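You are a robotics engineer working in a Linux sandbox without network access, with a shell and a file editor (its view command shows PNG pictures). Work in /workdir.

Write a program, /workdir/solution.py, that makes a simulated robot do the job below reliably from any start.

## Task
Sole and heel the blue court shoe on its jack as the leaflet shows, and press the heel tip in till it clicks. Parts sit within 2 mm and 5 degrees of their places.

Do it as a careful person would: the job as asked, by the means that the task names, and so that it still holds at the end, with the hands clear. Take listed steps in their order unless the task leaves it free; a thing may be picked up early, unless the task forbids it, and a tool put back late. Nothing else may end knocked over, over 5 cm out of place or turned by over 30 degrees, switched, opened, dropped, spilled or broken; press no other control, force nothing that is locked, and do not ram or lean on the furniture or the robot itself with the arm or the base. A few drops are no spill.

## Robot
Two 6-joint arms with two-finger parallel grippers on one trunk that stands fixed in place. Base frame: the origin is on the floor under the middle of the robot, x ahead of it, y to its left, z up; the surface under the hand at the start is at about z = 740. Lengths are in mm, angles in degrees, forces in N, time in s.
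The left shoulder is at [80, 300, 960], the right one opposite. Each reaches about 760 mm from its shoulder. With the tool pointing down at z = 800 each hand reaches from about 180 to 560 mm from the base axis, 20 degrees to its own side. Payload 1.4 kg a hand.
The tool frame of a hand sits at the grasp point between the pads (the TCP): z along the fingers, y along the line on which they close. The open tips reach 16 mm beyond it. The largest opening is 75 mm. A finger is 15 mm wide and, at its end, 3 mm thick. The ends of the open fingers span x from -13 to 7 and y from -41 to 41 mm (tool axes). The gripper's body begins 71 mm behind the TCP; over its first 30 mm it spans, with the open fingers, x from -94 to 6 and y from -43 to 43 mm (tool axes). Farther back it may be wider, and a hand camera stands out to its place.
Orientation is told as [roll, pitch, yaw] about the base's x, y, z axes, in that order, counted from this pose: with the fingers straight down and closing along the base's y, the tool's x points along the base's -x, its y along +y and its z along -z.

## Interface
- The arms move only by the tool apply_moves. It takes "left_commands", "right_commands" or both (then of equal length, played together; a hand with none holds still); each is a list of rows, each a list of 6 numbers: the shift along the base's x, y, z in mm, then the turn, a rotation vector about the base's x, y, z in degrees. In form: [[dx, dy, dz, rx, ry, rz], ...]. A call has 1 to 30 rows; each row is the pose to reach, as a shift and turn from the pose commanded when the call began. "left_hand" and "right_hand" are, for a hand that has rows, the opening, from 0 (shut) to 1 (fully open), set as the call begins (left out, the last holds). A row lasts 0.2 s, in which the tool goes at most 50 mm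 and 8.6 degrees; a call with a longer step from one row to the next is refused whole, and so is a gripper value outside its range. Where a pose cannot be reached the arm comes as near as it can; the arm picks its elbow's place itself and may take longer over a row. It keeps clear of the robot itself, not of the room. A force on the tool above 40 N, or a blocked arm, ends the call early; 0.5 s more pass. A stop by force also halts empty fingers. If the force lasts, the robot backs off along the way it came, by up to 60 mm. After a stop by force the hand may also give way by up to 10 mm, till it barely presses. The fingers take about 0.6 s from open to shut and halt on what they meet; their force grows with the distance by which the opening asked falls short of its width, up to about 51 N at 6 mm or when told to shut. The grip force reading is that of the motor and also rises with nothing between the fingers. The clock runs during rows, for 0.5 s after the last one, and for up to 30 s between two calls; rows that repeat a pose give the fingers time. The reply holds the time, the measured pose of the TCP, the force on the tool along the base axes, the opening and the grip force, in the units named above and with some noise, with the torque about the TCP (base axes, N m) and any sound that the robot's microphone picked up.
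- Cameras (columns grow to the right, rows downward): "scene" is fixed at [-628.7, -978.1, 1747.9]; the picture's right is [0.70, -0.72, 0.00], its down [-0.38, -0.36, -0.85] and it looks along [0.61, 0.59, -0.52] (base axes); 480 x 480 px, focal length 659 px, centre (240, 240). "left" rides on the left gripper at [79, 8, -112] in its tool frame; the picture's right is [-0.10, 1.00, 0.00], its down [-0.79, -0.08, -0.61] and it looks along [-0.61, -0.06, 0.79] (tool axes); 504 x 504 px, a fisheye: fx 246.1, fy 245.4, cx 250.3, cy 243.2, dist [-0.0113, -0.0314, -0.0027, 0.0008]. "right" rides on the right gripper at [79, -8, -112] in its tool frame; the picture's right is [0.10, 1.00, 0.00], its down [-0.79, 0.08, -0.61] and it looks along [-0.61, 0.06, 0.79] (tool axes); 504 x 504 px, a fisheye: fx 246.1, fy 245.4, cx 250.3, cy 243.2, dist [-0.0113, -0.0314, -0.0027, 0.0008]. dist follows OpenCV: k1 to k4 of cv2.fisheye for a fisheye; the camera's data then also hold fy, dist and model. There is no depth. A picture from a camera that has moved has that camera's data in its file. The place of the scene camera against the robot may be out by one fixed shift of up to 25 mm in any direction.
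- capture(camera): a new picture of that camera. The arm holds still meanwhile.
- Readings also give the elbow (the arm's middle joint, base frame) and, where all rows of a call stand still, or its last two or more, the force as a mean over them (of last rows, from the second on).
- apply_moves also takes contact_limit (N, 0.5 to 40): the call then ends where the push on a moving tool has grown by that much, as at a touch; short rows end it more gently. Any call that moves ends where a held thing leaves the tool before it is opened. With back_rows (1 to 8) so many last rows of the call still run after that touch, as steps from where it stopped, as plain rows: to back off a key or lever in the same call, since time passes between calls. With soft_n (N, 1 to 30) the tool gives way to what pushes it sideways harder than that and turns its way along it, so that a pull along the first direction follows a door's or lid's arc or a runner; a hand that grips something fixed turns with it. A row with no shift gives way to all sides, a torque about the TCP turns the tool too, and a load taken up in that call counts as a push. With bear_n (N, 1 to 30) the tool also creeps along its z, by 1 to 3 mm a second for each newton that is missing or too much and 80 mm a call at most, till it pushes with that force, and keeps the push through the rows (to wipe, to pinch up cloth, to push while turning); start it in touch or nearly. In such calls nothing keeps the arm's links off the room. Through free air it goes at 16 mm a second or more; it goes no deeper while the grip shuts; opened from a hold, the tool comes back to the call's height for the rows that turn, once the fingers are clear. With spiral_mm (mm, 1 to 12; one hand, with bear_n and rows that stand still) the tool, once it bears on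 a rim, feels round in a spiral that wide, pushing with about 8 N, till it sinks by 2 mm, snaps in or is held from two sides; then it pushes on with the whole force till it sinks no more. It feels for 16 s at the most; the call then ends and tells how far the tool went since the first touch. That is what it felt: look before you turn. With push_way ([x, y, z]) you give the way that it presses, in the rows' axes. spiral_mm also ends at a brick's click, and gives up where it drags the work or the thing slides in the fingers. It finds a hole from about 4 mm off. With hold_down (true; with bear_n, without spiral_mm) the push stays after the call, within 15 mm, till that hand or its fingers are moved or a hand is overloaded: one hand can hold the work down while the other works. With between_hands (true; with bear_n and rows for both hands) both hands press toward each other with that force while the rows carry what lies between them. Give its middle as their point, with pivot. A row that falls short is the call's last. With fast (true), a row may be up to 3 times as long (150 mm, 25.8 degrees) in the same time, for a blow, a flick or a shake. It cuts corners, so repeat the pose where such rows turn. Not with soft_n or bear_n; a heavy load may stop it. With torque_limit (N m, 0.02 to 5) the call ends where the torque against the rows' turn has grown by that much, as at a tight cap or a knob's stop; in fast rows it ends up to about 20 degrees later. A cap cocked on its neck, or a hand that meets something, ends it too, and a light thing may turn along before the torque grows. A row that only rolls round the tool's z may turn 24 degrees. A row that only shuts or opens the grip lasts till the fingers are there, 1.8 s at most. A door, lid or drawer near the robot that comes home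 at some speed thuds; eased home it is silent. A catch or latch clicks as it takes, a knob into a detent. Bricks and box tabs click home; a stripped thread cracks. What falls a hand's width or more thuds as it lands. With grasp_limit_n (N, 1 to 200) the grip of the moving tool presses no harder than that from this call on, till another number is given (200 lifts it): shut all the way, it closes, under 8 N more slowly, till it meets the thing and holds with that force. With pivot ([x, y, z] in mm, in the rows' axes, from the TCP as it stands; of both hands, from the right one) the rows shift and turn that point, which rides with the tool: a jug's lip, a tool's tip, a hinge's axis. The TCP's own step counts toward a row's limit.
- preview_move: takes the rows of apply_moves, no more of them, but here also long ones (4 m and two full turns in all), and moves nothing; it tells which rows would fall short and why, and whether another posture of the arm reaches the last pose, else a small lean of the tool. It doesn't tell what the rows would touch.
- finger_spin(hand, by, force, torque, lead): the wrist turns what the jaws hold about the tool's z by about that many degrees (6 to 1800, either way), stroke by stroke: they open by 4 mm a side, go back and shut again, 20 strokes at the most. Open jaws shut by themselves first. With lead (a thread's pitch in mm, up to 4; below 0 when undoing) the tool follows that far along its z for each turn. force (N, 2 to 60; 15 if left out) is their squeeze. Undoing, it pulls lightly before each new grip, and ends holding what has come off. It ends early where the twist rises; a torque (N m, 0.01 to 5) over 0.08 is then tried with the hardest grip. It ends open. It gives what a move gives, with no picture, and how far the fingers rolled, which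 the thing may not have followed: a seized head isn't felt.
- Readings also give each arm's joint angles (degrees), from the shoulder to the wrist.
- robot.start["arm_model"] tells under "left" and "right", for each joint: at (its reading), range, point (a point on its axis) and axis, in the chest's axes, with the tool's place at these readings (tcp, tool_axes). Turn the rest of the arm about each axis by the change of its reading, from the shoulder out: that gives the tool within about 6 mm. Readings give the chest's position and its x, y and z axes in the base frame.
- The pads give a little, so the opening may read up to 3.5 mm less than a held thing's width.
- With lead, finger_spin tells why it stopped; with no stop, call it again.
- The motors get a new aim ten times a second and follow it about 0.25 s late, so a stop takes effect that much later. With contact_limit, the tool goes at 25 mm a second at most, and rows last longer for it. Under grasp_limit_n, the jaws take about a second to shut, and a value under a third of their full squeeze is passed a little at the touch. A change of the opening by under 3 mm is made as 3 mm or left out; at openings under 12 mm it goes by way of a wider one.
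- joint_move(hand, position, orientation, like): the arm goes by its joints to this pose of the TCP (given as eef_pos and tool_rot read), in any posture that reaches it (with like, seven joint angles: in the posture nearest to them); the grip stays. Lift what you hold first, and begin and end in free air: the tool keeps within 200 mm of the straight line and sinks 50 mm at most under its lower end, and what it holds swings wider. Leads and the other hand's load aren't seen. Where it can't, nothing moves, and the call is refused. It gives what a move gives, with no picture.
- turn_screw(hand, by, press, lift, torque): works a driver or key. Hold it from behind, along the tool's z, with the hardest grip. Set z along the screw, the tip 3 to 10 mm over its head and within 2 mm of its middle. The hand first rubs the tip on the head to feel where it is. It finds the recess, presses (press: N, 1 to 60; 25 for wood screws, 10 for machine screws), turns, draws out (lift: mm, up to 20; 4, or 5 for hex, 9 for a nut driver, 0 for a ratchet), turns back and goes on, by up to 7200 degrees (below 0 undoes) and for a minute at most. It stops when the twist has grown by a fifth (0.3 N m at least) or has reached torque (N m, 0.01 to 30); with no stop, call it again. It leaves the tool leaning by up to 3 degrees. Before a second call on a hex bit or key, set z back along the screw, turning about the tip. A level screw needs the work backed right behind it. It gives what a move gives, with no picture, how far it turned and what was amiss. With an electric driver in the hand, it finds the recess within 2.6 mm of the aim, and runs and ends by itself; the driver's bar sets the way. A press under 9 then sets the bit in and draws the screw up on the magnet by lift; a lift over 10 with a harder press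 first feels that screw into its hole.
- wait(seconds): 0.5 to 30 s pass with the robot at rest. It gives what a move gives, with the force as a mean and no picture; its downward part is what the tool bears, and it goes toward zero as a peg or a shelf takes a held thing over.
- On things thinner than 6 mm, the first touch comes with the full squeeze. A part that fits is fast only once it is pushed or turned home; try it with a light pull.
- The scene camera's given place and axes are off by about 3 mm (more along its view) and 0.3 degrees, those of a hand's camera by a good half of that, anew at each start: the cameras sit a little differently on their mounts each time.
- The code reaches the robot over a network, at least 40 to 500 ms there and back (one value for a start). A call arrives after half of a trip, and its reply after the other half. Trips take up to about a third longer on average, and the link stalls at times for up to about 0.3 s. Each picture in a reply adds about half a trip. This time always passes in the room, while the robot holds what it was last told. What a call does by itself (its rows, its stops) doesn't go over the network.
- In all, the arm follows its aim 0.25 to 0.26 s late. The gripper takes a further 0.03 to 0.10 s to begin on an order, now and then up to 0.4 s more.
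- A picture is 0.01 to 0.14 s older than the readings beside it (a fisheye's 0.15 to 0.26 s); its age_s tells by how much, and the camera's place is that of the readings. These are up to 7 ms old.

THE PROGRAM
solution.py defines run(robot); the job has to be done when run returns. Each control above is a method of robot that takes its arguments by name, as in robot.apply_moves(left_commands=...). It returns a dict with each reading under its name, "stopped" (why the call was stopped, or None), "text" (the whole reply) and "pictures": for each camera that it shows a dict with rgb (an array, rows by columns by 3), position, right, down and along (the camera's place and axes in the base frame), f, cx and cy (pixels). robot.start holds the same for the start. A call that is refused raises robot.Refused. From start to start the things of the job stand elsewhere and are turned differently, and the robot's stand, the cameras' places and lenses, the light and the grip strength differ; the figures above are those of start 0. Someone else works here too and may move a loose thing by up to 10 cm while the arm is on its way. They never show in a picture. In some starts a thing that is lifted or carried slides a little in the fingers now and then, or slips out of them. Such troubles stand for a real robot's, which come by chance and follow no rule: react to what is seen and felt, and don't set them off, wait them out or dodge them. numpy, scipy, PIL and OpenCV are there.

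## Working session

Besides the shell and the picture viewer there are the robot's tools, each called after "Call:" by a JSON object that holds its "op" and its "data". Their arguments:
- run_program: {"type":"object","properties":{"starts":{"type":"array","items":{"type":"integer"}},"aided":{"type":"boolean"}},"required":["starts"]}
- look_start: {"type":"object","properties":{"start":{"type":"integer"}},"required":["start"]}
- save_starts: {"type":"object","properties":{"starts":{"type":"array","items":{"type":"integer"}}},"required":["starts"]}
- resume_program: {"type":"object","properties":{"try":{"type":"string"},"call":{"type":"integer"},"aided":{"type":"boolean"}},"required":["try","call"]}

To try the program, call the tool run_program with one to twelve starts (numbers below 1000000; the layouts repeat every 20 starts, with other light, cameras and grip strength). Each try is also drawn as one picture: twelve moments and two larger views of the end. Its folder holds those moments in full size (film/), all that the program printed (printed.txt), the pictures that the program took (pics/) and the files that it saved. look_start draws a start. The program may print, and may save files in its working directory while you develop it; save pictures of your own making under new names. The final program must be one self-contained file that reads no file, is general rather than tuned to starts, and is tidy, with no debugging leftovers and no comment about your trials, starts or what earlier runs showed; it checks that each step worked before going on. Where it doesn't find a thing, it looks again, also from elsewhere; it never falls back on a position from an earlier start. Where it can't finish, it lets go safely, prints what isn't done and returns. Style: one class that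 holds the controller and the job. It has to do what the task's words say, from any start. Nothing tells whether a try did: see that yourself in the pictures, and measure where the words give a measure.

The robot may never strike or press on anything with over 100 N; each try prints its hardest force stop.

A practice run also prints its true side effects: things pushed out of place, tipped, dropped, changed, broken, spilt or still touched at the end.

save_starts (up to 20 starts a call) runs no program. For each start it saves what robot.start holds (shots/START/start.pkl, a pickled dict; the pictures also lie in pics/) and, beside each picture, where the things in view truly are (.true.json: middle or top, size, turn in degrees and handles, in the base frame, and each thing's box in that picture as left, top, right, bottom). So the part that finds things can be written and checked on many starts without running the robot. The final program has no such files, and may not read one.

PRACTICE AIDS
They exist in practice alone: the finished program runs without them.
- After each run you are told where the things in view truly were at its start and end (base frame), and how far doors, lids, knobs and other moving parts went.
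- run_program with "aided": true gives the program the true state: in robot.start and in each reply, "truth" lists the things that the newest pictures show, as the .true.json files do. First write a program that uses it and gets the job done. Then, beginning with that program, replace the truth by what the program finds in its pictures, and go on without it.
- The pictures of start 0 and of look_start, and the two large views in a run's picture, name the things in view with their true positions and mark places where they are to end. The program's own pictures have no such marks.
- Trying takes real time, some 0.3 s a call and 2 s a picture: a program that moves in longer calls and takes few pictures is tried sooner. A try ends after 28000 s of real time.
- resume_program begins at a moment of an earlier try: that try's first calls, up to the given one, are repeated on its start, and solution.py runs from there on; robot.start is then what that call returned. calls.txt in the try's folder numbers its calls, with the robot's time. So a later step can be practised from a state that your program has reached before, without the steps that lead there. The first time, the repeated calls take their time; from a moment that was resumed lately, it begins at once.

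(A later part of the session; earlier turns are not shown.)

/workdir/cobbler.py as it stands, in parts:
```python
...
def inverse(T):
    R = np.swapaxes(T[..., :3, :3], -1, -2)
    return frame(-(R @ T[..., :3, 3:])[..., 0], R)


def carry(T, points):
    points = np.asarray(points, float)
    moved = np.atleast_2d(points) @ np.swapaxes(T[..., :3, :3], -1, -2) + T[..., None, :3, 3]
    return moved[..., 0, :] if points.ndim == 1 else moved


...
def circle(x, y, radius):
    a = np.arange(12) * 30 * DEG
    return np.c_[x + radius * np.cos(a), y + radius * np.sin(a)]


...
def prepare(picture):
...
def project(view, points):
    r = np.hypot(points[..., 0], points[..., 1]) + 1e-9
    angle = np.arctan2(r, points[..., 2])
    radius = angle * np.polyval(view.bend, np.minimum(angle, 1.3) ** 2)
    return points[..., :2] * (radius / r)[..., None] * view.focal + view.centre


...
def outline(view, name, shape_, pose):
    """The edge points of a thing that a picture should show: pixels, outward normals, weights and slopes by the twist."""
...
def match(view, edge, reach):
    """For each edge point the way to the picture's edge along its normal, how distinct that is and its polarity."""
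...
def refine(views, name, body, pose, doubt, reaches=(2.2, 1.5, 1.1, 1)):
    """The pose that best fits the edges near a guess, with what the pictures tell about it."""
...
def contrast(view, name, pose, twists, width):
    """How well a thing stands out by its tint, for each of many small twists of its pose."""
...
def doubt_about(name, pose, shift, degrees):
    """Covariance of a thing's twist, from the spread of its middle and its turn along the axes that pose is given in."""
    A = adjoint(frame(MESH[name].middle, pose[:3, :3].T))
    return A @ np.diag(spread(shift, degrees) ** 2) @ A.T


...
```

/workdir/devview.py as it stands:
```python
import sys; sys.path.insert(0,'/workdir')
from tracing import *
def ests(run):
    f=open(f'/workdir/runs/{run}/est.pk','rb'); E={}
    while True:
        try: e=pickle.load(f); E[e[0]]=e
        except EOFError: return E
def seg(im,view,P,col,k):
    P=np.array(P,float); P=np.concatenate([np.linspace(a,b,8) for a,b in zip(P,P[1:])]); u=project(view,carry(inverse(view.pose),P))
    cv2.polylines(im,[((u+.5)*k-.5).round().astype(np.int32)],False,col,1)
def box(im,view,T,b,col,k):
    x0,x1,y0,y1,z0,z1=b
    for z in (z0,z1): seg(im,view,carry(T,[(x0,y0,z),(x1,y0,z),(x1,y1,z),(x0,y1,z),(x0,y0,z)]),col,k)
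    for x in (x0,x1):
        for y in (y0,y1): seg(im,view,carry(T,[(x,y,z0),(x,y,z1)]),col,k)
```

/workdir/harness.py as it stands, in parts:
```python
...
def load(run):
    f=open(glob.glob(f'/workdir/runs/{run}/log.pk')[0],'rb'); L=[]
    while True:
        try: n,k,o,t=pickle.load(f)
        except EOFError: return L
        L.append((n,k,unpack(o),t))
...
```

```bash
cd /workdir; cat src/e_d_plan.py src/e_e_job.py
```

```text
    # ------------------------------------------------------------ choosing hands and grips

    def finger_gaps(self, name, pose, grips):
        """For grips on a part at this pose, how far the open fingers stay from the floors and from other things."""
        points, others = carry(pose @ grips.poses, finger_points(grips.widths + 11)), set(BOXES) - {name, *FLOORS}
        floor, middle = self.distance(points, FLOORS).min(-1), MESH[name].middle
        if np.linalg.norm(carry(pose, middle) - carry(self.pose('shoe'), middle)) < 15:
            floor, others = np.minimum(floor, np.ptp(FACES[name]) - GRIPS[name][0]), others - {'shoe', *self.done}
        return floor, self.distance(points, others).min(-1)

    def repeats(self, hand, T):
        """How often the hand has already tried about each of these tool poses with the part at hand."""
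        return sum(((np.linalg.norm(T[:, :3, 3] - old[:3, 3], axis=1) < 20) & ((T * old)[:, :3, :3].sum((1, 2)) > 2.95)
                    for tried, old in self.attempts if tried == hand), np.zeros(len(T)))

    def grip_costs(self, hand, name, grips, pose, lift, slack=0):
        """What it costs to hold a part by each grip at this pose and above it; infinite where the hand cannot."""
        T = pose @ grips.poses
        q = arm_joints(hand, np.array([T, frame(lift * rise(T)) @ T]))
        room, repeats, costs = self.room(hand, q).min(0), self.repeats(hand, T), np.full(len(T), np.inf)
        i = np.flatnonzero((room > 2.5 - slack) & (rise(T)[:, 2] > .6) & (T[:, 2, 2] < 0) & (repeats < 4))
        if len(i):
            body = self.free_space(*arm_balls(hand, q[:, i], hand_balls(hand))).min(0)
            floor, other = self.finger_gaps(name, pose, Record(poses=grips.poses[i], widths=grips.widths[i]))
            wants = (2 - room[i] / 6, 2 - body / 9, 2 - other / 2, np.minimum(2, 1 - floor / 2), 2 - q[0, i, 2] / .55, 4 * T[i, 2, 1])
            possible = (body > 5 - slack) & (other > .5 - slack) & (floor > 2 - GRIPS[name][0] - slack)
            costs[i] = np.where(possible, sum(np.maximum(0, want) ** 2 for want in wants[:-1]) + wants[-1] ** 2, np.inf)
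        return costs + 4 * repeats ** 2

    def stops(self, name):
        """Places to put a part down for a new grip: the thing that it then sits on (None: a stand), its pose there, a cost."""
        spins, points = turn(Z, np.arange(0, 360, 30)), MESH[name].points
        if name == 'tip':
            stops = [('holder', spin, 12) for spin in spins if 'holder' in self.poses]
            stances, cost = turn(Y, STANCES[name][1]) @ spins[::3], 30
        else:
            stops = [(None, self.homes[name], 12)] if name in self.homes else []
            stances, cost = [] if name in BENT else [np.eye(4)], 12
        for spot, spin, stance in product(BOARD_SPOTS, spins, stances):
            lying = frame([*-carry(stance, core_of(name))[:2], -carry(stance, points)[:, 2].min()]) @ stance
            T = self.fixtures['board'] @ frame(spot) @ spin @ lying
            if self.distance(carry(T, points[::5]) + 5 * Z, set(BOXES) - {name}).min() > 4:
                stops.append((None, T, cost))
        return stops

    def targets(self, name):
        """Where a part can be brought, each with the cost of going on from there: first its place, then the stops."""
        grips = HOLDS[name]
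        place = Record(base='shoe', seat=np.eye(4), pose=self.pose('shoe'), lift=GUIDES[name][1][0] + 15, cost=0)
        final = {hand: grips.costs + self.grip_costs(hand, name, grips, place.pose, place.lift) for hand in SIDE}
        targets = [place]
        for base, seat, cost in self.stops(name):
            pose = self.pose(base) @ seat if base else seat
            cost += 6 * self.detours.count(base) ** 2
            cost += min((final[hand] + self.grip_costs(hand, name, grips, pose, 45)).min() for hand in SIDE)
            targets += [Record(base=base, seat=seat, pose=pose, lift=40, cost=cost)] if np.isfinite(cost) else []
        return targets

    def onward(self, hand, name, grips, targets, slack=0):
        """The cost of getting a part to the shoe, for each target and each grip."""
        return np.array([target.cost + self.grip_costs(hand, name, grips, target.pose, target.lift, slack) for target in targets])

    def meeting(self, name, giver, grip, width, onward):
        """How the other hand can best take over a part that is held so: the cost, the part's pose and the new grip."""
        taker, grips, draw, n = OTHER[giver], HOLDS[name], self.random.uniform, 5000
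        theirs = inverse(grip) @ grips.poses @ frame(np.outer([0, -12, -25], Z))[:, None]
        apart = np.minimum(finger_distance(carry(theirs, finger_points(grips.widths + 5, 9)), width + 5),
                           finger_distance(carry(inverse(theirs), finger_points(width + 5, 9)), grips.widths[:, None] + 5)).min((0, 2))
        costs = np.where(apart > 4, 15 + onward + grips.costs + np.maximum(0, 2 - apart / 5) ** 2, np.inf)
        chosen = np.argsort(costs)[:16]
        over = self.pose('shoe')[:3, 3] * [1, .3, 0]
        T = (frame(over + draw([-190, -150, 830], [-40, 150, 1040], (n, 3))) @ turn(Z, draw(-180, 180, n))
             @ turn(Y, draw(-130, 60, n)) @ turn(X, draw(-12, 12, n)) @ DOWN)
        backs = frame(np.outer([0, -50], Z))
        room = self.room(taker, arm_joints(taker, T[:, None] @ backs)).min(1)
        good = np.flatnonzero(room > 5)
        good = good[self.free_space(*self.arm(taker, T[good])) > 25]
        poses = T[good, None] @ inverse(grips.poses[chosen])
        room = np.minimum(room[good, None], self.room(giver, arm_joints(giver, (poses @ grip)[..., None, :, :] @ backs)).min(-1))
        total = np.where(room > 5, costs[chosen] + np.maximum(0, 2.5 - room / 10) ** 2 + (T[good, None, 2, 3] - 830) / 100, np.inf)
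        for i, j in np.transpose(np.unravel_index(np.argsort(total, None)[:200], total.shape)):
            if np.isfinite(total[i, j]):
                tools = {taker: T[good[i]], giver: poses[i, j] @ grip}
                bodies = {hand: arm_balls(hand, arm_joints(hand, tools[hand]), hand_balls(hand)) for hand in SIDE}
                if (min(arm_gap(self.arm(hand, tools[hand]), bodies[OTHER[hand]]) for hand in SIDE) > 14
                        and self.free_space(*self.arm(giver, tools[giver] @ backs)).min() > 25):
                    return total[i, j], poses[i, j], chosen[j]
        return np.inf, None, None

    def choose_pick(self, name):
        """The hand and the number of the grip with which a lying part gets to the shoe most easily."""
        grips, targets = HOLDS[name], self.targets(name)
        now = {hand: grips.costs + self.grip_costs(hand, name, grips, self.pose(name), 45) for hand in SIDE}
        later = {hand: self.onward(hand, name, grips, targets).min(0) for hand in SIDE}
        options = [((now[hand] + later[hand]).min(), hand, (now[hand] + later[hand]).argmin()) for hand in SIDE]
        if min(options)[0] > 40:
            for hand in SIDE:
                order = np.argsort(now[hand])[:np.isfinite(now[hand]).sum()]
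                for k in [order[n * (n + 1) // 2] for n in range(11) if n * (n + 1) // 2 < len(order)]:
                    cost = self.meeting(name, hand, grips.poses[k], grips.widths[k], later[OTHER[hand]])[0]
                    options.append((now[hand][k] + min(cost, 150), hand, k))
        cost, hand, k = min(options)
        if np.isinf(cost):
            raise RuntimeError('no hand can take the %s' % name)
        return hand, k

    # ------------------------------------------------------------ picking up and putting down

    def close_on(self, name, hand, grip, width, way):
        """Bring the fingers round a part from this side, guided by the hand's camera, and shut them."""
        def goal(back=0):
            return frame(way * back) @ self.pose(name) @ grip

        def miss():
            now, wanted = (carry(T, 13 * Z) for T in (inverse(self.pose(name)) @ self.pose(hand), grip))
            off = now - wanted - Z * (arch(now[0]) - arch(wanted[0])) * (name in BENT)
            return np.abs(off / [2, 2, GRIPS[name][1]]).max()

        self.glide(hand, goal(25), way)
        self.inspect(name)
        self.set_fingers(hand, width + 11)
        self.glide(hand, goal(10), way)
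        self.inspect(name)
        for _ in range(3):
            self.settle(hand, goal, miss, way)
            self.inspect(name)
            if miss() < 1.4:
                break
        if miss() > 2.2:
            raise RuntimeError('the fingers do not get round the %s' % name)
        self.set_fingers(hand, 0)
        if abs(self.opening[hand] + 1.5 - width) > 5:
            self.set_fingers(hand, width + 11)
            raise RuntimeError('the fingers missed the %s' % name)

    def pick(self, name, hand, grip, width):
        """Take a part from where it lies, or from the other hand, and check that it came along."""
        giver, T = self.holder_of.get(name), self.pose(name) @ grip
        way = -T[:3, 2] if giver else rise(T)
        self.attempts.append((hand, T))
        self.travel(hand, frame(way * 45) @ T, 75)
        self.inspect(name)
        if np.linalg.norm(rotation_vector(inverse(T) @ self.pose(name) @ grip)) > 12:
            raise RuntimeError('the %s lies otherwise than it seemed' % name)
        try:
            self.close_on(name, hand, grip, width, way)
        except RuntimeError:
            self.back_off(hand, way * 45)
            raise
        self.hand_over(name, hand)
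        self.width = self.opening[hand]
        self.loosen(name, [1.5, 1.5, .5], [1.5, 1.5, 3])
        self.expect(name, inverse(grip), [99, .7, 99], [99, 99, 3], hand)
        if giver:
            self.set_fingers(giver, self.opening[giver] + 12)
            self.back_off(giver, -50 * self.pose(giver)[:3, 2])
        else:
            self.back_off(hand, way * 35)
        self.inspect(name)

    def fetch(self, name):
        hand, k = self.choose_pick(name)
        grip, width = HOLDS[name].poses[k], HOLDS[name].widths[k]
        floor, _ = self.finger_gaps(name, self.pose(name), Record(poses=grip, widths=width))
        self.park(OTHER[hand])
        self.pick(name, hand, frame(self.pose(name)[2, :3] * max(0, -floor - .3)) @ grip, width)

    def release(self, name):
        hand = self.holder_of[name]
        self.hand_over(name, None)
        self.set_fingers(hand, self.opening[hand] + 11)
        self.loosen(name, [1, 1, 4], 2.5)
        self.back_off(hand, 35 * Z)

    def set_down(self, name, pose):
        hand = self.holder_of[name]
        self.travel(hand, frame(40 * Z) @ pose @ inverse(self.poses[name]))
        for lift in (20, 7):
            self.inspect(name)
            self.glide(hand, frame(lift * Z) @ pose @ inverse(self.poses[name]))
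        self.slide(hand, frame(-3 * Z) @ pose @ inverse(self.poses[name]), 3)
        self.release(name)
        self.inspect(name)
        self.rest_level(name)

    def pass_on(self, name):
        """Take the held part a step further: to the shoe, else to a stop, else to the other hand."""
        hand, grips, targets = self.holder_of[name], HOLDS[name], self.targets(name)
        held = Record(poses=inverse(self.poses[name])[None], widths=np.array([self.width + 1.5]))
        costs = self.onward(hand, name, held, targets, 2)[:, 0]
        self.park(OTHER[hand])
        if np.isfinite(costs.min()):
            target = targets[costs.argmin()]
            self.detours.append(target.base)
            return self.fit(name, target.base, target.seat) if target.base else self.set_down(name, target.pose)
        later = self.onward(OTHER[hand], name, grips, targets).min(0)
        cost, pose, k = self.meeting(name, hand, held.poses[0], held.widths[0], later)
        if np.isinf(cost):
            return self.put_aside(name)
        self.travel(hand, pose @ held.poses[0])
        self.inspect(name)
        return self.pick(name, OTHER[hand], grips.poses[k], grips.widths[k])

    def put_aside(self, name):
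        """Lay a held part on a free spot of the board or the bench, whichever way up it is held."""
        hand, draw, n = self.holder_of[name], self.random.uniform, 4000
        T = turn(Z, draw(-90, 90, n)) @ turn(Y, draw(-50, 20, n)) @ DOWN
        points = carry(T @ self.poses[name], MESH[name].points[::9])
        spots = carry(self.pose('shoe'), np.c_[draw(-170, -20, n), draw(160, 290, n) * SIDE[hand], np.zeros(n)]) * [1, 1, 0]
        T[:, :3, 3] = spots - points.mean(1) * [1, 1, 0] + np.outer(TABLE + 22 - points[..., 2].min(1), Z)
        q = arm_joints(hand, T)
        i = np.flatnonzero(self.room(hand, q) > 4)[:600]
        self.travel(hand, frame(25 * Z) @ T[i[(self.clearance(hand, q[i]) - tilt(T[i] @ self.poses[name]) / 30).argmax()]])
        self.back_off(hand, -Z * self.distance(carry(self.pose(name), MESH[name].points), BOXES).min())
        self.release(name)
        raise RuntimeError('the %s had to be laid aside' % name)

    # ------------------------------------------------------------ fitting

    def offsets(self, name, base='shoe', seat=np.eye(4)):
        """Where a part's guide points lie against their places."""
        points = guide_points(name)
        return carry(inverse(self.pose(base)) @ self.pose(name), points) - carry(seat, points)

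    def in_place(self, name):
        off, angle = self.offsets(name), np.linalg.norm(rotation_vector(inverse(self.pose('shoe')) @ self.pose(name)))
        return np.linalg.norm(off[:, :2], axis=1).max() < 1.7 and -2.5 < off[:, 2].max() < 1.9 and angle < 4

    def overhang(self, name):
        """How far the fingertips stand out under the part that they hold."""
        tips = carry(inverse(self.poses[name]), finger_points(self.width))
        return FACES[name][0] - (tips[:, 2] - arch(tips[:, 0])).min()

    def thread(self, name, lift, goal, offsets):
        """Line a held part up just above the post, pins or hole that it meets at this lift, and lower it on."""
        def miss():
            off = offsets() - hover
            return max(np.linalg.norm(off[:, :2], axis=1).max() / .6, abs(off[:, 2].mean()) / 1.6)

        hand = self.holder_of[name]
        for attempt in range(5):
            hover = carry(turn(Z, 120 * attempt), [.8 * (attempt > 1), 0, lift + 2.5])
            for _ in range(3):
                self.settle(hand, lambda: goal(hover), miss)
                self.inspect(name)
                if miss() < 1.4:
                    break
            if miss() > 4:
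                break
            for depth in (8, 15):
                if (name, depth) == ('tip', 15):
                    self.push(hand, (5, 10))
                else:
                    self.slide(hand, goal(hover - depth * Z), 2.5)
                self.loosen(name, .3, 1)
                self.inspect(name)
                if offsets()[:, 2].max() < max(lift - min(3, lift / 3), self.overhang(name) + 1):
                    return
            self.back_off(hand, 9 * Z)
            self.inspect(name)
        raise RuntimeError('the %s does not go on' % name)

    def fit(self, name, base, seat):
        """Thread the held part on the shoe (or the tip into its holder) and let go of it on its seat."""
        def goal(shift):
            return self.pose(base) @ frame(shift) @ seat @ inverse(self.poses[name])

        def offsets():
            return self.offsets(name, base, seat)

        hand, lifts = self.holder_of[name], GUIDES[name][1]
        self.attempts.append((hand, goal(0 * Z)))
        self.travel(hand, goal((lifts[0] + 25) * Z))
        self.inspect(name)
        self.glide(hand, goal((lifts[0] + 14) * Z))
        self.watch(name, base, [goal(0 * Z), goal(max(45, lifts[0] + 25) * Z)])
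        self.inspect(name)
        for lift in lifts:
            self.slide(hand, goal((lift + 7) * Z))
            self.inspect(name)
            self.thread(name, lift, goal, offsets)
        if (name, base) == ('tip', 'shoe'):
            self.press(hand)
        else:
            for depth in (2, 5, 10):
                self.slide(hand, goal(-depth * Z), 4)
                self.inspect(name)
                if offsets()[:, 2].max() < max(2.5, self.overhang(name) + 3.5):
                    break
            if base == 'holder' and offsets()[:, 2].max() > 5:
                raise RuntimeError('the tip does not sit in its holder')
        self.release(name)
        self.expect(name, seat, [1, 1, 2], [2, 2, 5], base)
        self.inspect(name)
        if base == 'shoe' and not self.in_place(name):
            raise RuntimeError('the %s does not seem to sit right' % name)

    def push(self, hand, forces):
        """Push down with each of these forces in turn, or till it clicks; a leaning hand pushes a little forward, too."""
        q = self.q[hand]
        T, points, axes = arm_chain(hand, q)
        reach = carry(T, 13 * Z) - points
        way = -Z + unit(reach[4] * [1, 1, 0]) * np.clip(np.linalg.norm(reach[4, :2]) / 230 - .3, 0, .22)
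        give = np.cross(axes, reach) @ way / STIFFNESS
        for force in forces:
            if not self.clicked:
                self.send(hand, [q + give * force] * 3)

    def press(self, hand):
        """Press the held tip home and ease off again."""
        self.push(hand, (12, 16, 20, 24, 28, 32))
        self.send(hand, np.linspace(self.aim[hand], self.q[hand], 5)[1:])
        self.loosen('tip', 1, 4)
        if not self.clicked:
            raise RuntimeError('the tip has not clicked')

    # ------------------------------------------------------------ the job

    def retreat(self):
        """Lift any hand that is close to something."""
        for hand in SIDE:
            if self.free_space(*self.arm(hand)) < 15:
                self.back_off(hand, 45 * Z)

    def advance(self, name):
        """Do what a part needs next. Tells whether it needed nothing more."""
        if name in self.holder_of:
            self.pass_on(name)
        elif self.in_place(name) and (self.clicked or name != 'tip'):
            return True
        elif self.clicked:
            raise RuntimeError('the tip has clicked but is not seen in its place')
        else:
            self.fetch(name)
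        return False

    def mount(self, name):
        """Get a part to its place, starting afresh after each mishap. Tells whether it is there."""
        sure, self.attempts, self.detours = name in self.homes and name != 'tip', [], []
        for _ in range(20):
            if self.reply['clock'] > PATIENCE:
                break
            try:
                if not sure:
                    self.retreat()
                    if name in self.holder_of:
                        self.find_in_hand(name)
                    elif not self.find(name):
                        print('The %s is nowhere to be seen.' % name)
                        return False
                sure = True
                if self.advance(name):
                    self.expect(name, np.eye(4), .5, .5, 'shoe')
                    self.done.append(name)
                    return True
            except (RuntimeError, self.robot.Refused) as mishap:
                print('Trying again: %s.' % mishap)
                sure = False
        return False

    def clear_hands(self):
        """Lay down what is still held and take both hands away from the work."""
        for step in [self.retreat] + [partial(self.put_aside, name) for name in self.holder_of] + [partial(self.park, hand) for hand in SIDE] * 2:
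            try:
                step()
            except (RuntimeError, self.robot.Refused) as mishap:
                print('While clearing away: %s.' % mishap)

    def work(self):
        try:
            self.survey()
            all(self.mount(name) for name in PARTS)
        except (RuntimeError, self.robot.Refused) as mishap:
            print('Stopping: %s.' % mishap)
        self.clear_hands()
        left = [name for name in PARTS if name not in self.done]
        print('Not done: %s.' % ', '.join(left) if left else 'The shoe is soled and heeled, and the tip has clicked home.')


def run(robot):
    Cobbler(robot).work()
```

```bash
cd /workdir; cat src/b_b_shapes.py | head -140; cat mkconf.py; cat tr.sh; cat wrapper.py; cat tracing.py; cat harness.py
```

```text
FACES = {'shank': (0, 2.5), 'cork': (0, 2.5), 'sole': (2.5, 6.5), 'tread': (6.5, 10), 'heel': (6.5, 38.3),
         'plate': (38.3, 41.3), 'tip': (41.8, 49.7)}  # under and upper side; the first four lie on the arch
PARTS = list(FACES)
PLAIN, BOLD, MARK = range(3)
FINGER = np.array([  # z, near x, far x, then y of the four corners beyond half the opening
    (-58, 7.2, -67.9, 3.2, 25.7, 20, 4.2), (-11.4, 6, -29.6, .7, 7.6, 7, .8), (15.3, 6.2, -5.4, 0, 2.7, 2.6, -.1)])


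def arch(x):
    return np.interp(x, ARCH[:2], [ARCH[2], 0.])


def ring(outline, z, arched=False):
    if not arched:
        return np.c_[outline, np.full(len(outline), z)]
    corners = []
    for a, b in zip(outline, np.roll(outline, -1, 0)):
        bends = sorted((x for x in ARCH[:2] if (a[0] - x) * (b[0] - x) < 0), key=lambda x: abs(x - a[0]))
        corners += [a] + [a + (b - a) * (x - a[0]) / (b[0] - a[0]) for x in bends]
    return np.c_[corners, z + arch(np.array(corners)[:, 0])]


def circle(x, y, radius):
    a = np.arange(12) * 30 * DEG
    return np.c_[x + radius * np.cos(a), y + radius * np.sin(a)]


def rectangle(a, b):
    return np.array([(a, b), (-a, b), (-a, -b), (a, -b)], float)


def dee(front, middle, back, half, front_half, power, inset=0):
    a, front, back, half, front_half = np.arange(-90, 91, 15) * DEG, front + inset, back - inset, half - inset, front_half - inset
    curve = np.c_[middle + (back - middle) * np.abs(np.cos(a)) ** power, half * np.sign(a) * np.abs(np.sin(a)) ** power]
    return np.r_[[(front, -front_half)], curve, [(front, front_half)]]


def upward(corners):
    step = np.roll(corners, -1, 0) - corners
    return unit(Z - X * (step[:, 2] / (step[:, 0] + 1e-9))[:, None])


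def solid(rings, weights, kind=BOLD):
    """Edges (ends, normals of both faces, weight, kind) and triangles of a body through rings, bottom first."""
    a = np.array(rings)
    b, n = np.roll(a, -1, 1), a.shape[1]
    sides = unit(np.cross(b[:-1] + b[1:] - a[:-1] - a[1:], a[1:] + b[1:] - a[:-1] - b[:-1]))
    faces = np.r_[[-upward(a[0])], sides, [upward(a[-1])]]
    edges = [np.c_[a[k], b[k], faces[k], faces[k + 1], [(w, kind)] * n] for k, w in enumerate(weights)]
    edges += [np.c_[a[k], a[k + 1], np.roll(s, 1, 0), s, [(weights[k + 1], kind)] * n] for k, s in enumerate(sides)]
    quads = [(a[k], b[k], b[k + 1], a[k + 1]) for k in range(len(sides))]
    for k in (0, -1):
        spine = a[k, :, 1].mean() * Y
        quads.append((a[k], b[k], b[k] * [1, 0, 1] + spine, a[k] * [1, 0, 1] + spine))
    return np.vstack(edges), np.vstack([np.stack([q[0], q[k], q[k + 1]], 1) for q in quads for k in (1, 2)])


def marking(corners, weight=1., side=1):
    """A line on a face that looks up (side 1) or down (side -1); counter-clockwise round what counts as the thing."""
    normal, corners = side * upward(corners[::side]), corners[::side]
    return np.c_[corners, np.roll(corners, -1, 0), normal, normal, [(weight, MARK)] * len(corners)], np.zeros((0, 3, 3))


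def mesh(pieces):
    """Points along the edges of these pieces, and the triangles that hide what is behind them."""
    edges, triangles = (np.vstack(x) for x in zip(*pieces))
    edges = edges[edges[:, 12] > 0]
    length = np.linalg.norm(edges[:, 3:6] - edges[:, :3], axis=1)
    count = np.maximum(1, np.round(length / 1.71)).astype(int)
    i = np.repeat(np.arange(len(edges)), count)
    share = (np.arange(len(i)) - (np.cumsum(count) - count)[i] + .5) / count[i]
    start, end, first, second, (weight, kind) = *edges[i, :12].reshape(-1, 4, 3).swapaxes(0, 1), edges[i, 12:].T
    along, points = unit(end - start), start + (end - start) * share[:, None]
    area = np.linalg.norm(np.cross(triangles[:, 1] - triangles[:, 0], triangles[:, 2] - triangles[:, 0]), axis=1)
    return Record(points=points, along=along, normals=np.array([first, second]), weight=weight, kind=kind,
                  outward=np.where((kind == MARK)[:, None], np.cross(along, first), first + second),
                  sharp=((first * second).sum(1) < .8) | (kind == MARK), length=(length / count)[i],
                  triangles=triangles[area > .05], middle=(points.min(0) + points.max(0)) / 2)


def holes(name, outlines, arched):
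    return [marking(ring(outline, z, arched)[::-1], 1.5, side)
            for outline in outlines for z, side in zip(FACES[name], (-1, 1))]


def shape(name):
    slot, eyes = rectangle(*HOLES[1:]), [circle(x, y, HOLES[0]) for x, y, _ in PINS]
    flat = {'shank': (SHANK, [eyes[2], slot]), 'cork': (CORK, eyes[:2]), 'sole': (SOLE, eyes + [slot]),
            'tread': (TREAD, eyes[:2]), 'plate': (dee(*HEEL[-1]), [slot])}
    if name in flat:
        (border, cuts), arched, sides = flat[name], name != 'plate', 1 if name == 'sole' else .3
        rings = [ring(border, z, arched) for z in FACES[name]]
        faces = [marking(corners, 1 - sides, side) for corners, side in zip(rings, (-1, 1))]
        return mesh([solid(rings, (sides, sides))] + faces + holes(name, cuts, arched))
    if name == 'heel':
        rings = [ring(dee(*section), z) for section, z in zip(HEEL, np.linspace(*FACES[name], len(HEEL)))]
        return mesh([solid(rings, [1] * len(rings))] + holes(name, [slot], False))
    if name == 'tip':
        (radius, length, point), (z, top) = TIP_PIN, FACES[name]
        pin = [ring(circle(0, 0, r), z - depth) for r, depth in ((.6, length), (radius, length - point), (radius, 0))]
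        rings = [ring(dee(*HEEL[-1], inset), h) for inset, h in ((0, z), (0, top - TIP_BEVEL), (TIP_BEVEL, top))]
        return mesh([solid(rings, (1, 1, 1)), solid(pin, (1, 2, 2), PLAIN)])
    if name == 'holder':
        z = FACES['tip'][0]
        return mesh([solid([ring(rectangle(*HOLDER[:2]), h) for h in (z - HOLDER[2], z)], (.3, 1)),
                     marking(ring(circle(0, 0, HOLDER[3]), z)[::-1], 2)])
    a, b, top_a, top_b, chamfer, top, bore = POST
    post = [ring(rectangle(a, b), 0.), ring(rectangle(a, b), chamfer), ring(rectangle(top_a, top_b), top)]
    pins = [solid([ring(circle(x, y, r), z) for r, z in ((PIN[0], arch(x)), (PIN[0], end - PIN[2]), (PIN[1], end))],
                  (.3, 1, 1), PLAIN) for x, y, end in PINS]
    rim = solid([ring(UPPER, z, True) for z in (RIM[0] - 2, RIM[0])], (0, .5), PLAIN)[0]
    last = solid([ring(UPPER, z, True) for z in (-50, 0)], (0, 0))[1]
    return mesh(pins + [solid(post, (.3, 1, 1), PLAIN), marking(ring(circle(0, 0, bore), top)[::-1], 1.5),
                        marking(ring(INSOLE, 0, True)), (rim, last)])


def finger_rings(opening, side):
    z, near, far, *y = FINGER.T
    rings = np.stack([np.c_[x, side * (w + opening / 2), z] for x, w in zip((near, near, far, far), y)], 1)
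    return rings if side > 0 else rings[:, ::-1]


def finger_mesh(opening):
    return mesh([solid(finger_rings(opening, side), (1, 1, 1)) for side in (1, -1)])


def core_of(name):
    """The middle of a thing, the tip's pin not counted."""
    return np.r_[MESH[name].middle[:2], np.mean(FACES[name])] if name == 'tip' else MESH[name].middle


def size_of(name):
    return np.ptp(MESH[name].points[:, 0])


MESH = {name: shape(name) for name in PARTS + ['shoe', 'holder']}
"""dev only: collect the confirm events of runs -> v/conf.pk"""
import sys,re; sys.path.insert(0,'/workdir')
from show import *
def loadstate(run,n):
    c=Cobbler.__new__(Cobbler); c.__dict__.update(pickle.load(open(f'/workdir/runs/{run}/state{n}.pk','rb'))); return c
def events(run):
    L=open(f'/workdir/runs/{run}/trace.txt').read().split('\n'); out=[]; kind=None; looks=[]
    for l in L:
        w=l.split()
        if len(w)<2: continue
        if w[1] in('CONFIRM','FIND_IN_HAND'): kind=w[1]; looks=[]
        elif w[1]=='FIND': kind='DETECT'; looks=[]
        elif w[1]=='look': looks.append(int(w[0]))
        elif w[1]=='identify' and kind and w[3]!='None':
            m=re.search(r'score (\S+)/\d+ at \[([^]]*)\]',l); out.append((kind,w[2],looks[-3:],float(m.group(1)),np.array(m.group(2).split(),float))); kind='DETECT'; looks=[]
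        elif w[1]=='ADVANCE': kind=None
    return out
if __name__=='__main__':
    R=[]
    for run in sys.argv[2:]:
        E=[e for e in events(run) if e[0]=='CONFIRM' and e[2]]
        seen=[]; keep=[]
        for e in E:
            if sum(e[1]==s[1] and np.linalg.norm(e[4]-s[4])<8 for s in seen)<3: keep.append(e)
            seen.append(e)
        if not keep: continue
        O=entries(run,[n for e in keep for n in e[2]]); states=sorted(int(x[5:-3]) for x in os.listdir(f'/workdir/runs/{run}') if x.startswith('state'))
        for kind,name,looks,score,spot in keep:
            c=loadstate(run,max(s for s in states if s<=looks[0])); old=c.poses.pop(name,None); c.holder_of={}
            V=[view_at(run,n,O[n])[0] for n in looks[::-1]]
            fit=c.identify(name,[(spot,V)],hints=[old] if old is not None and np.linalg.norm(carry(old,core_of(name))-spot)<15 else [])
            t=[truths(O[n]).get(name) for n in looks]; t=[x for x in t if x]
            good=bool(t) and np.linalg.norm((np.array(t[0]['centre'])-carry(fit.pose,MESH[name].middle))[:2])<20
            R.append(dict(run=run,name=name,looks=looks,good=good,pose=fit.pose,score=fit.score,tilt=t[0].get('tilt') if t else None,views=[(O[n]['pictures'][ests_cached(run)[n][1]],v.pose,v.balls,v.solids) for n,v in zip(looks[::-1],V)]))
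            print(run,name,looks,good,'%.2f was %.2f'%(fit.score,score),'t%.0f/%s'%(tilt(fit.pose),R[-1]['tilt']),flush=True)
    pickle.dump(R,open(f'/workdir/v/conf{sys.argv[1]}.pk','wb'))
#!/bin/bash
# tr.sh RUN from to [grep -v pattern]
awk -v a=$2 -v b=$3 '$1>=a && $1<=b' runs/$1/trace.txt | grep -vE "${4:-XXXX}" | sed -E 's/ [a-z]{3}! [0-9.]+\/[0-9]+//g; s/ \| in / in /; s/\.0 / /g; s/\.0\]/]/g; s/-0([] ])/0\1/g; s/  +/ /g' | cut -c1-170
import sys; sys.path.insert(0,'/workdir')
from tracing import *
def run(robot):
    c=Traced(Logged(robot)); guarded(c,c.work)
"""dev only: a Cobbler that logs what it does to trace.txt and pickles estimates"""
from replay import *
import traceback
def f(a,d=1): return '['+' '.join(('%.'+str(d)+'f')%x for x in np.ravel(a))+']'
def where(k,T): return '%s t%.0f h%.0f'%(f(carry(T,core_of(k)),0),tilt(T),heading(T))
class Traced(Cobbler):
    def __init__(s,r):
        super().__init__(r); s.opened(); s.cur=None; s.tr={}
    def opened(s): s.out=open('trace.txt','w'); s.est=open('est.pk','wb'); s.t0=time.time()
    def say(s,*a): print(s.robot.n,*a,file=s.out,flush=True)
    def __getstate__(s): return {k:v for k,v in vars(s).items() if k not in('robot','out','est','lens','views')}
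    def checkpoint(s): pickle.dump(s.__getstate__(),open(f'state{s.robot.n}.pk','wb'))
    def status(s):
        k=s.cur
        if k not in s.poses: return ''
        if k in s.holder_of:
            T=inverse(s.grip)@inverse(s.poses[k]) if hasattr(s,'grip') else np.eye(4); o='in %s %s'%(f(carry(T,13*Z)-13*Z),f(rotation_vector(T),0))
        else: o='at '+where(k,s.pose(k))
        if np.abs(s.offsets(k)[:,:2]).max()<25: o+=' off %s r%s'%(f(s.offsets(k)),f(rotation_vector(inverse(s.pose('shoe'))@s.pose(k))))
        return o
    def observe(s,view,hand,name,loose=False):
        v=super().observe(view,hand,name,loose)
        if (v.points>12 and (not v.good or name in('shoe',s.cur))) or loose: s.fits.append('%s%s %.2f/%d'%(name[:3],'' if v.good else '!',v.quality,v.points))
        return v
    def look(s,hand,loose=None):
        t=time.process_time(); s.fits=[]; r=super().look(hand,loose); tr=truths(s.robot.last).get(s.cur)
        s.say(' look',hand[0],' '.join(s.fits),'|',s.status(),'| T %s t%.0f h%.0f'%(f(tr['centre']),tr.get('tilt',0),tr['yaw']%360-180) if tr else '')
        v=s.views[-1]; pickle.dump((s.robot.n,hand,v.pose,{k:s.pose(k) for k in [*s.poses,*SIDE]},v.balls,dict(s.opening),dict(s.q),dict(s.lag),s.state.copy(),s.cur),s.est); s.est.flush()
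        return r
    def note(s,o):
        super().note(o); x=[l for l in o['text'].split('\n') if not l.startswith(('clock','left_','right_','left joints','right joints','chest','stops so far')) and l]
        if x: s.say('  REPLY',[y[:90] for y in x])
    def glide(s,hand,goal,way=Z):
        super().glide(hand,goal,way); s.say('  glide',hand[0],f(s.pose(hand)[:3,3]-goal[:3,3]))
    def slide(s,hand,goal,step=6):
        a=s.pose(hand); super().slide(hand,goal,step); s.say('  slide',hand[0],f(goal[:3,3]-a[:3,3]),'miss',f(s.pose(hand)[:3,3]-goal[:3,3]),'F',f(s.reply[hand+'_wrist_force'],0))
    def try_travel(s,hand,goal,opening=None):
        t=time.process_time(); r=super().try_travel(hand,goal,opening); s.say(' travel',hand[0],f(goal[:3,3],0),'miss '+f(s.pose(hand)[:3,3]-goal[:3,3],0) if r else 'NO WAY','%.1fs'%(time.process_time()-t)); return r
    def set_fingers(s,hand,o):
        super().set_fingers(hand,o); s.say(' fingers',hand[0],'%.1f ->'%o,s.opening[hand],s.reply[hand+'_finger_force'])
    def identify(s,name,spots,square=False,hints=()):
        t=time.process_time(); r=super().identify(name,spots,square,hints); s.say(' identify',name,r and 'score %.2f/%d at %s'%(r.score,r.points,where(name,r.pose)),'%.1fs'%(time.process_time()-t)); return r
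    def pick(s,name,hand,grip,width):
        s.grip=grip; s.say('PICK',name,hand,'way',f(grip[:3,2],2),'close',f(grip[:3,1],2),'at',f(carry(grip,13*Z),0),'width %.1f'%width); return super().pick(name,hand,grip,width)
    def fit(s,name,base,seat): s.say('FIT',name,base); return super().fit(name,base,seat)
    def send(s,hand,aims,opening=None):
        r=super().send(hand,aims,opening)
        if getattr(s,'pressing',0): s.say('   push',f(s.pose(hand)[:3,3]),'F',f(s.reply[hand+'_wrist_force'],0),s.opening[hand])
        return r
    def anchor(s,hand):
        a=s.pose(hand); t=s.reply['clock']; super().anchor(hand); s.say(' anchor',hand[0],f(s.pose(hand)[:3,3]-a[:3,3]),hand in s.adrift,'%.1fs'%(s.reply['clock']-t))
    def press(s,hand): s.say('PRESS',hand); return super().press(hand)
    def push(s,hand,forces):
        s.pressing=1
        try: return super().push(hand,forces)
        finally: s.pressing=0
    def advance(s,name):
        s.checkpoint(); s.say('ADVANCE',name)
        try: return super().advance(name)
        except (RuntimeError,s.robot.Refused) as e: s.say('MISHAP',e); raise
    def mount(s,name): s.cur=name; s.checkpoint(); s.say('MOUNT',name,'clock',s.reply['clock'],'real %.0f'%(time.time()-s.t0)); return super().mount(name)
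def announce(n):
    def g(s,*a,**k):
        s.say(n.upper(),*[x for x in a if isinstance(x,str)]); return getattr(Cobbler,n)(s,*a,**k)
    setattr(Traced,n,g)
for n in ('set_down','put_aside','find','confirm','find_in_hand','retreat','clear_hands','release','thread'): announce(n)
def guarded(c,job):
    try: job()
    except Overtime: print('dev cap'); c.say('OVERTIME')
    except Exception: t=traceback.format_exc(); c.say(t); print(t[-300:])
    c.say('END clock',c.reply['clock'],'real %.0f'%(time.time()-c.t0))
def resumed(robot,run,n):
    c=Traced.__new__(Traced); c.__dict__.update(pickle.load(open(f'/workdir/runs/{run}/state{n}.pk','rb'))); c.robot=Logged(robot); c.robot.n=n
    c.opened(); c.views=[]; c.lens=prepare(unpack(pickle.load(open(f'/workdir/runs/{run}/log.pk','rb'))[2])['pictures']['left']) if 0 else prepare(pickle.load(open('/workdir/shots/0/start.pkl','rb'))['pictures']['left']); return c
"""dev only: logging proxy, fake robot, log loading"""
import os; os.environ['OMP_NUM_THREADS']='1'; os.environ['OPENBLAS_NUM_THREADS']='1'
import pickle,sys,time,glob,numpy as np,cv2
np.set_printoptions(suppress=True,precision=2,linewidth=200)
def pack(o):
    if 'pictures' not in o or not o['pictures']: return o
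    return {**o,'pictures':{k:{**p,'rgb':cv2.imencode('.png',p['rgb'],[cv2.IMWRITE_PNG_COMPRESSION,1])[1]} for k,p in o['pictures'].items()}}
def unpack(o):
    if 'pictures' not in o or not o['pictures']: return o
    return {**o,'pictures':{k:{**p,'rgb':cv2.imdecode(p['rgb'],1)} for k,p in o['pictures'].items()}}
class Overtime(BaseException): pass
class Logged:
    limit=3600
    def __init__(s,r):
        s.r=r; s.start=r.start; s.Refused=r.Refused; s.f=open('log.pk','wb'); s.n=0; s.tag=''; s.t0=time.time(); s.put('start',{},r.start)
    def put(s,n,k,o): pickle.dump((n,k,pack(o),s.tag),s.f); s.f.flush()
    def __getattr__(s,n):
        def f(**k):
            if time.time()-s.t0>s.limit: raise Overtime
            o=s.last=getattr(s.r,n)(**k); s.n+=1; s.put(n,k,o); return o
        return f
def load(run):
    f=open(glob.glob(f'/workdir/runs/{run}/log.pk')[0],'rb'); L=[]
    while True:
        try: n,k,o,t=pickle.load(f)
        except EOFError: return L
        L.append((n,k,unpack(o),t))
class Fake:
    """ideal kinematic robot that checks rows"""
    class Refused(Exception): pass
    def __init__(s,n):
        import cobbler as c; s.c=c; s.start=pickle.load(open(f'/workdir/shots/{n}/start.pkl','rb')); s.o=dict(s.start); s.clock=0
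        s.T={h:c.arm_chain(h,c.read_joints(h,s.start))[0] for h in c.SIDE}
        import json; s.truth=[t for k in ('scene','left','right') for t in json.load(open(f'/workdir/shots/{n}/pics/000_{k}.true.json'))['things']]; s.start['truth']=s.truth
    def apply_moves(s,**k):
        c=s.c; s.o=dict(s.o,pictures={})
        for h in c.SIDE:
            if h+'_commands' not in k: continue
            r=np.array(k[h+'_commands']); assert 1<=len(r)<=30; s.clock+=.2*len(r)+.7
            T=c.frame(s.T[h][:3,3]+r[:,:3],c.Rotation.from_rotvec(r[:,3:],degrees=True).as_matrix()@s.T[h][:3,:3]); A=np.r_[[s.T[h]],T]
            assert np.linalg.norm(np.diff(A[:,:3,3],axis=0),axis=1).max()<50 and np.linalg.norm(c.rotation_vector(A[1:]@c.inverse(A[:-1])),axis=1).max()<8.6
            s.T[h]=T[-1]; q=c.arm_joints(h,T); assert c.joint_room(q).min()>-2,q/c.DEG; g=-c.SIDE[h]
            s.o[h+'_eef_pos']=T[-1,:3,3]; s.o[h+'_joint angles']=np.insert(q[-1]/c.DEG*[g,1,1,1,g,g]+[0,0,0,0,90,0],2,0)
            if h+'_hand' in k: s.o[h+'_opening']=75*k[h+'_hand']
        s.o['clock']=s.clock; return s.o
    def joint_move(s,**k): return s.o
    def wait(s,seconds): s.clock+=seconds; return s.o
    def capture(s,camera): s.clock+=1; return {'pictures':{camera:s.start['pictures'][camera]},'truth':s.truth}
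```

```bash
cd /workdir; grep -i tip /tmp/ca.txt /tmp/cb.txt | cut -c1-150
```

```text
/tmp/ca.txt:018_start41 tip [278, 280, 282] True 0.67 was 0.67 t58/59
/tmp/ca.txt:018_start41 tip [301, 303, 305] True 0.48 was 0.61 t144/36
/tmp/ca.txt:018_start41 tip [308, 310, 312] True 0.61 was 0.60 t36/36
/tmp/ca.txt:018_start41 tip [315, 317, 319] True 0.58 was 0.59 t36/36
/tmp/ca.txt:018_start41 tip [367, 369, 371] False 0.52 was 0.23 t86/36
/tmp/ca.txt:018_start42 tip [335, 337, 339] True 0.68 was 0.68 t44/44
/tmp/ca.txt:018_start43 tip [339, 341, 343] True 0.64 was 0.63 t33/35
/tmp/ca.txt:018_start44 tip [359, 361, 363] True 0.65 was 0.65 t34/34
/tmp/ca.txt:018_start45 tip [410, 412, 414] True 0.64 was 0.64 t34/34
/tmp/ca.txt:018_start48 tip [309, 311, 313] True 0.66 was 0.66 t179/180
/tmp/ca.txt:018_start49 tip [293, 295, 297] True 0.71 was 0.71 t35/35
/tmp/ca.txt:018_start51 tip [324, 326, 328] True 0.69 was 0.69 t26/26
/tmp/ca.txt:018_start54 tip [324, 326, 328] True 0.68 was 0.68 t12/12
/tmp/ca.txt:018_start55 tip [341, 343, 345] True 0.73 was 0.74 t35/34
/tmp/ca.txt:018_start56 tip [389, 391, 393] True 0.72 was 0.72 t34/34
/tmp/ca.txt:018_start58 tip [389, 391, 393] True 0.71 was 0.71 t34/34
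/tmp/cb.txt:019_start61 tip [278, 280, 282] True 0.66 was 0.66 t58/59
/tmp/cb.txt:019_start61 tip [296, 298, 300] True 0.68 was 0.68 t58/59
/tmp/cb.txt:019_start61 tip [311, 313, 315] True 0.65 was 0.64 t59/59
/tmp/cb.txt:019_start62 tip [394, 396, 398] False 0.17 was 0.22 t7/44
/tmp/cb.txt:019_start62 tip [407, 409, 411] True 0.66 was 0.66 t44/44
/tmp/cb.txt:019_start66 tip [374, 376, 378] True 0.78 was 0.78 t34/34
/tmp/cb.txt:019_start67 tip [417, 419, 421] False 0.36 was 0.41 t81/34
/tmp/cb.txt:019_start67 tip [447, 449, 451] False 0.26 was 0.17 t123/34
/tmp/cb.txt:019_start67 tip [472, 474, 476] False 0.30 was 0.32 t80/34
/tmp/cb.txt:019_start67 tip [509, 511, 513] True 0.48 was 0.49 t36/34
/tmp/cb.txt:019_start67 tip [521, 523, 525] True 0.49 was 0.51 t37/34
/tmp/cb.txt:019_start67 tip [539, 541, 543] False 0.34 was 0.35 t82/34
/tmp/cb.txt:019_start67 tip [551, 553, 555] False 0.38 was 0.34 t50/34
/tmp/cb.txt:019_start67 tip [563, 565, 567] False 0.31 was 0.34 t69/34
/tmp/cb.txt:019_start67 tip [575, 577, 579] False 0.40 was 0.41 t74/34
/tmp/cb.txt:019_start69 tip [302, 304, 306] True 0.69 was 0.70 t35/35
/tmp/cb.txt:019_start70 tip [346, 348, 350] True 0.73 was 0.73 t35/35
/tmp/cb.txt:019_start71 tip [361, 363, 365] True 0.65 was 0.65 t26/26
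/tmp/cb.txt:019_start72 tip [313, 315, 317] True 0.50 was 0.50 t35/34
/tmp/cb.txt:019_start72 tip [325, 327, 329] True 0.52 was 0.49 t35/34
/tmp/cb.txt:019_start72 tip [337, 339, 341] True 0.54 was 0.56 t35/34
/tmp/cb.txt:019_start73 tip [326, 328, 330] True 0.76 was 0.76 t34/34
/tmp/cb.txt:019_start73 tip [368, 370, 372] True 0.71 was 0.71 t1/0
/tmp/cb.txt:019_start76 tip [325, 327, 329] True 0.78 was 0.78 t34/34
/tmp/cb.txt:019_start77 tip [322, 324, 326] False 0.32 was 0.33 t61/34
/tmp/cb.txt:019_start77 tip [334, 336, 338] True 0.48 was 0.50 t34/34
/tmp/cb.txt:019_start77 tip [352, 354, 356] False 0.32 was 0.35 t60/34
/tmp/cb.txt:019_start77 tip [364, 366, 368] False 0.29 was 0.28 t56/34
/tmp/cb.txt:019_start77 tip [377, 379, 381] False 0.48 was 0.44 t86/34
/tmp/cb.txt:019_start77 tip [390, 392, 394] False 0.37 was 0.35 t55/34
/tmp/cb.txt:019_start77 tip [403, 405, 407] False 0.25 was 0.27 t52/34
/tmp/cb.txt:019_start77 tip [415, 417, 419] False 0.37 was 0.38 t70/34
/tmp/cb.txt:019_start77 tip [427, 429, 431] False 0.31 was 0.31 t89/34
/tmp/cb.txt:019_start77 tip [439, 441, 443] False 0.31 was 0.30 t81/34
/tmp/cb.txt:019_start77 tip [482, 484, 486] False 0.34 was 0.35 t90/34
/tmp/cb.txt:019_start77 tip [494, 496, 498] False 0.33 was 0.29 t52/34
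/tmp/cb.txt:019_start77 tip [513, 515, 517] False 0.37 was 0.35 t48/34
/tmp/cb.txt:019_start79 tip [291, 293, 295] True 0.87 was 0.87 t34/34
```

```bash
cd /workdir; cat > /tmp/cv.py <<'E'
import sys; sys.path.insert(0,'/workdir')
from show import *
R=pickle.load(open('/workdir/v/confa.pk','rb'))+pickle.load(open('/workdir/v/confb.pk','rb'))
def views(e):
    V=[]
    for p,pose,balls,solids in e['views']:
        v=prepare(p); v.pose,v.balls,v.solids=pose,balls,solids; v.rgb=p['rgb']; V.append(v)
    return V
def tile(v,name,pose,size=90,z=3,draw=True,gain=True):
    c=project(v,carry(inverse(v.pose)@pose,MESH[name].middle)); x0,y0=(c-size/2).astype(int)
    M=np.float32([[z,0,-x0*z+(z-1)/2],[0,z,-y0*z+(z-1)/2]]); im=cv2.warpAffine(v.rgb,M,(size*z,size*z),flags=cv2.INTER_CUBIC)
    if gain: im=(255*(im/255.)**.6).clip(0,255).astype(np.uint8)
    if draw:
        e=outline(v,name,MESH[name],pose)
        if len(e.index)>7:
            f=match(v,e,1); h=np.minimum(1,f.merit/.6)*np.exp(-(f.way/1.2)**2)
            for p,k,cl in zip(e.pixels,h,e.clear):
                if cl: cv2.circle(im,tuple(((p-[x0,y0])*z+(z-1)/2).astype(int)),1,(int(255*(1-k)),int(255*k),0),-1)
    return im
if __name__=='__main__':
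    rows=[]
    for a in sys.argv[1:]:
        r,n=a.split(':'); e=[e for e in R if e['run'].endswith(r) and e['looks'][0]==int(n)][0]; V=views(e)
        F=[refine([v],e['name'],MESH[e['name']],e['pose'],doubt_about(e['name'],e['pose'],1,.4),(2,1.2,1)) for v in V]
        print(a,e['good'],[('%.2f'%f.quality,int(f.points),'%.2f'%contrast(v,e['name'],f.pose,np.zeros((1,6)),2)[0],'%.2f'%f.share) for f,v in zip(F,V)])
        rows.append(np.hstack([tile(v,e['name'],f.pose,draw=d) for v,f in zip(V,F) for d in (0,1)]))
    cv2.imwrite('/workdir/v/a.png',np.vstack(rows)[...,::-1])
E
python3 /tmp/cv.py 67:509 72:313 77:334 41:301 77:377
```

```text
67:509 True [('0.64', 78, '0.29', '1.00'), ('0.62', 80, '0.41', '1.00'), ('0.39', 82, '0.24', '1.00')]
72:313 True [('0.47', 80, '0.44', '1.00'), ('0.65', 82, '0.54', '1.00'), ('0.51', 62, '0.33', '1.00')]
77:334 True [('0.61', 79, '0.48', '1.00'), ('0.37', 80, '0.33', '1.00'), ('0.59', 72, '0.40', '1.00')]
41:301 True [('0.45', 90, '0.48', '1.00'), ('0.41', 97, '0.52', '1.00'), ('0.49', 112, '0.59', '1.00')]
77:377 False [('0.45', 71, '0.52', '0.93'), ('0.33', 37, '0.34', '0.57'), ('0.63', 60, '0.69', '0.88')]
```

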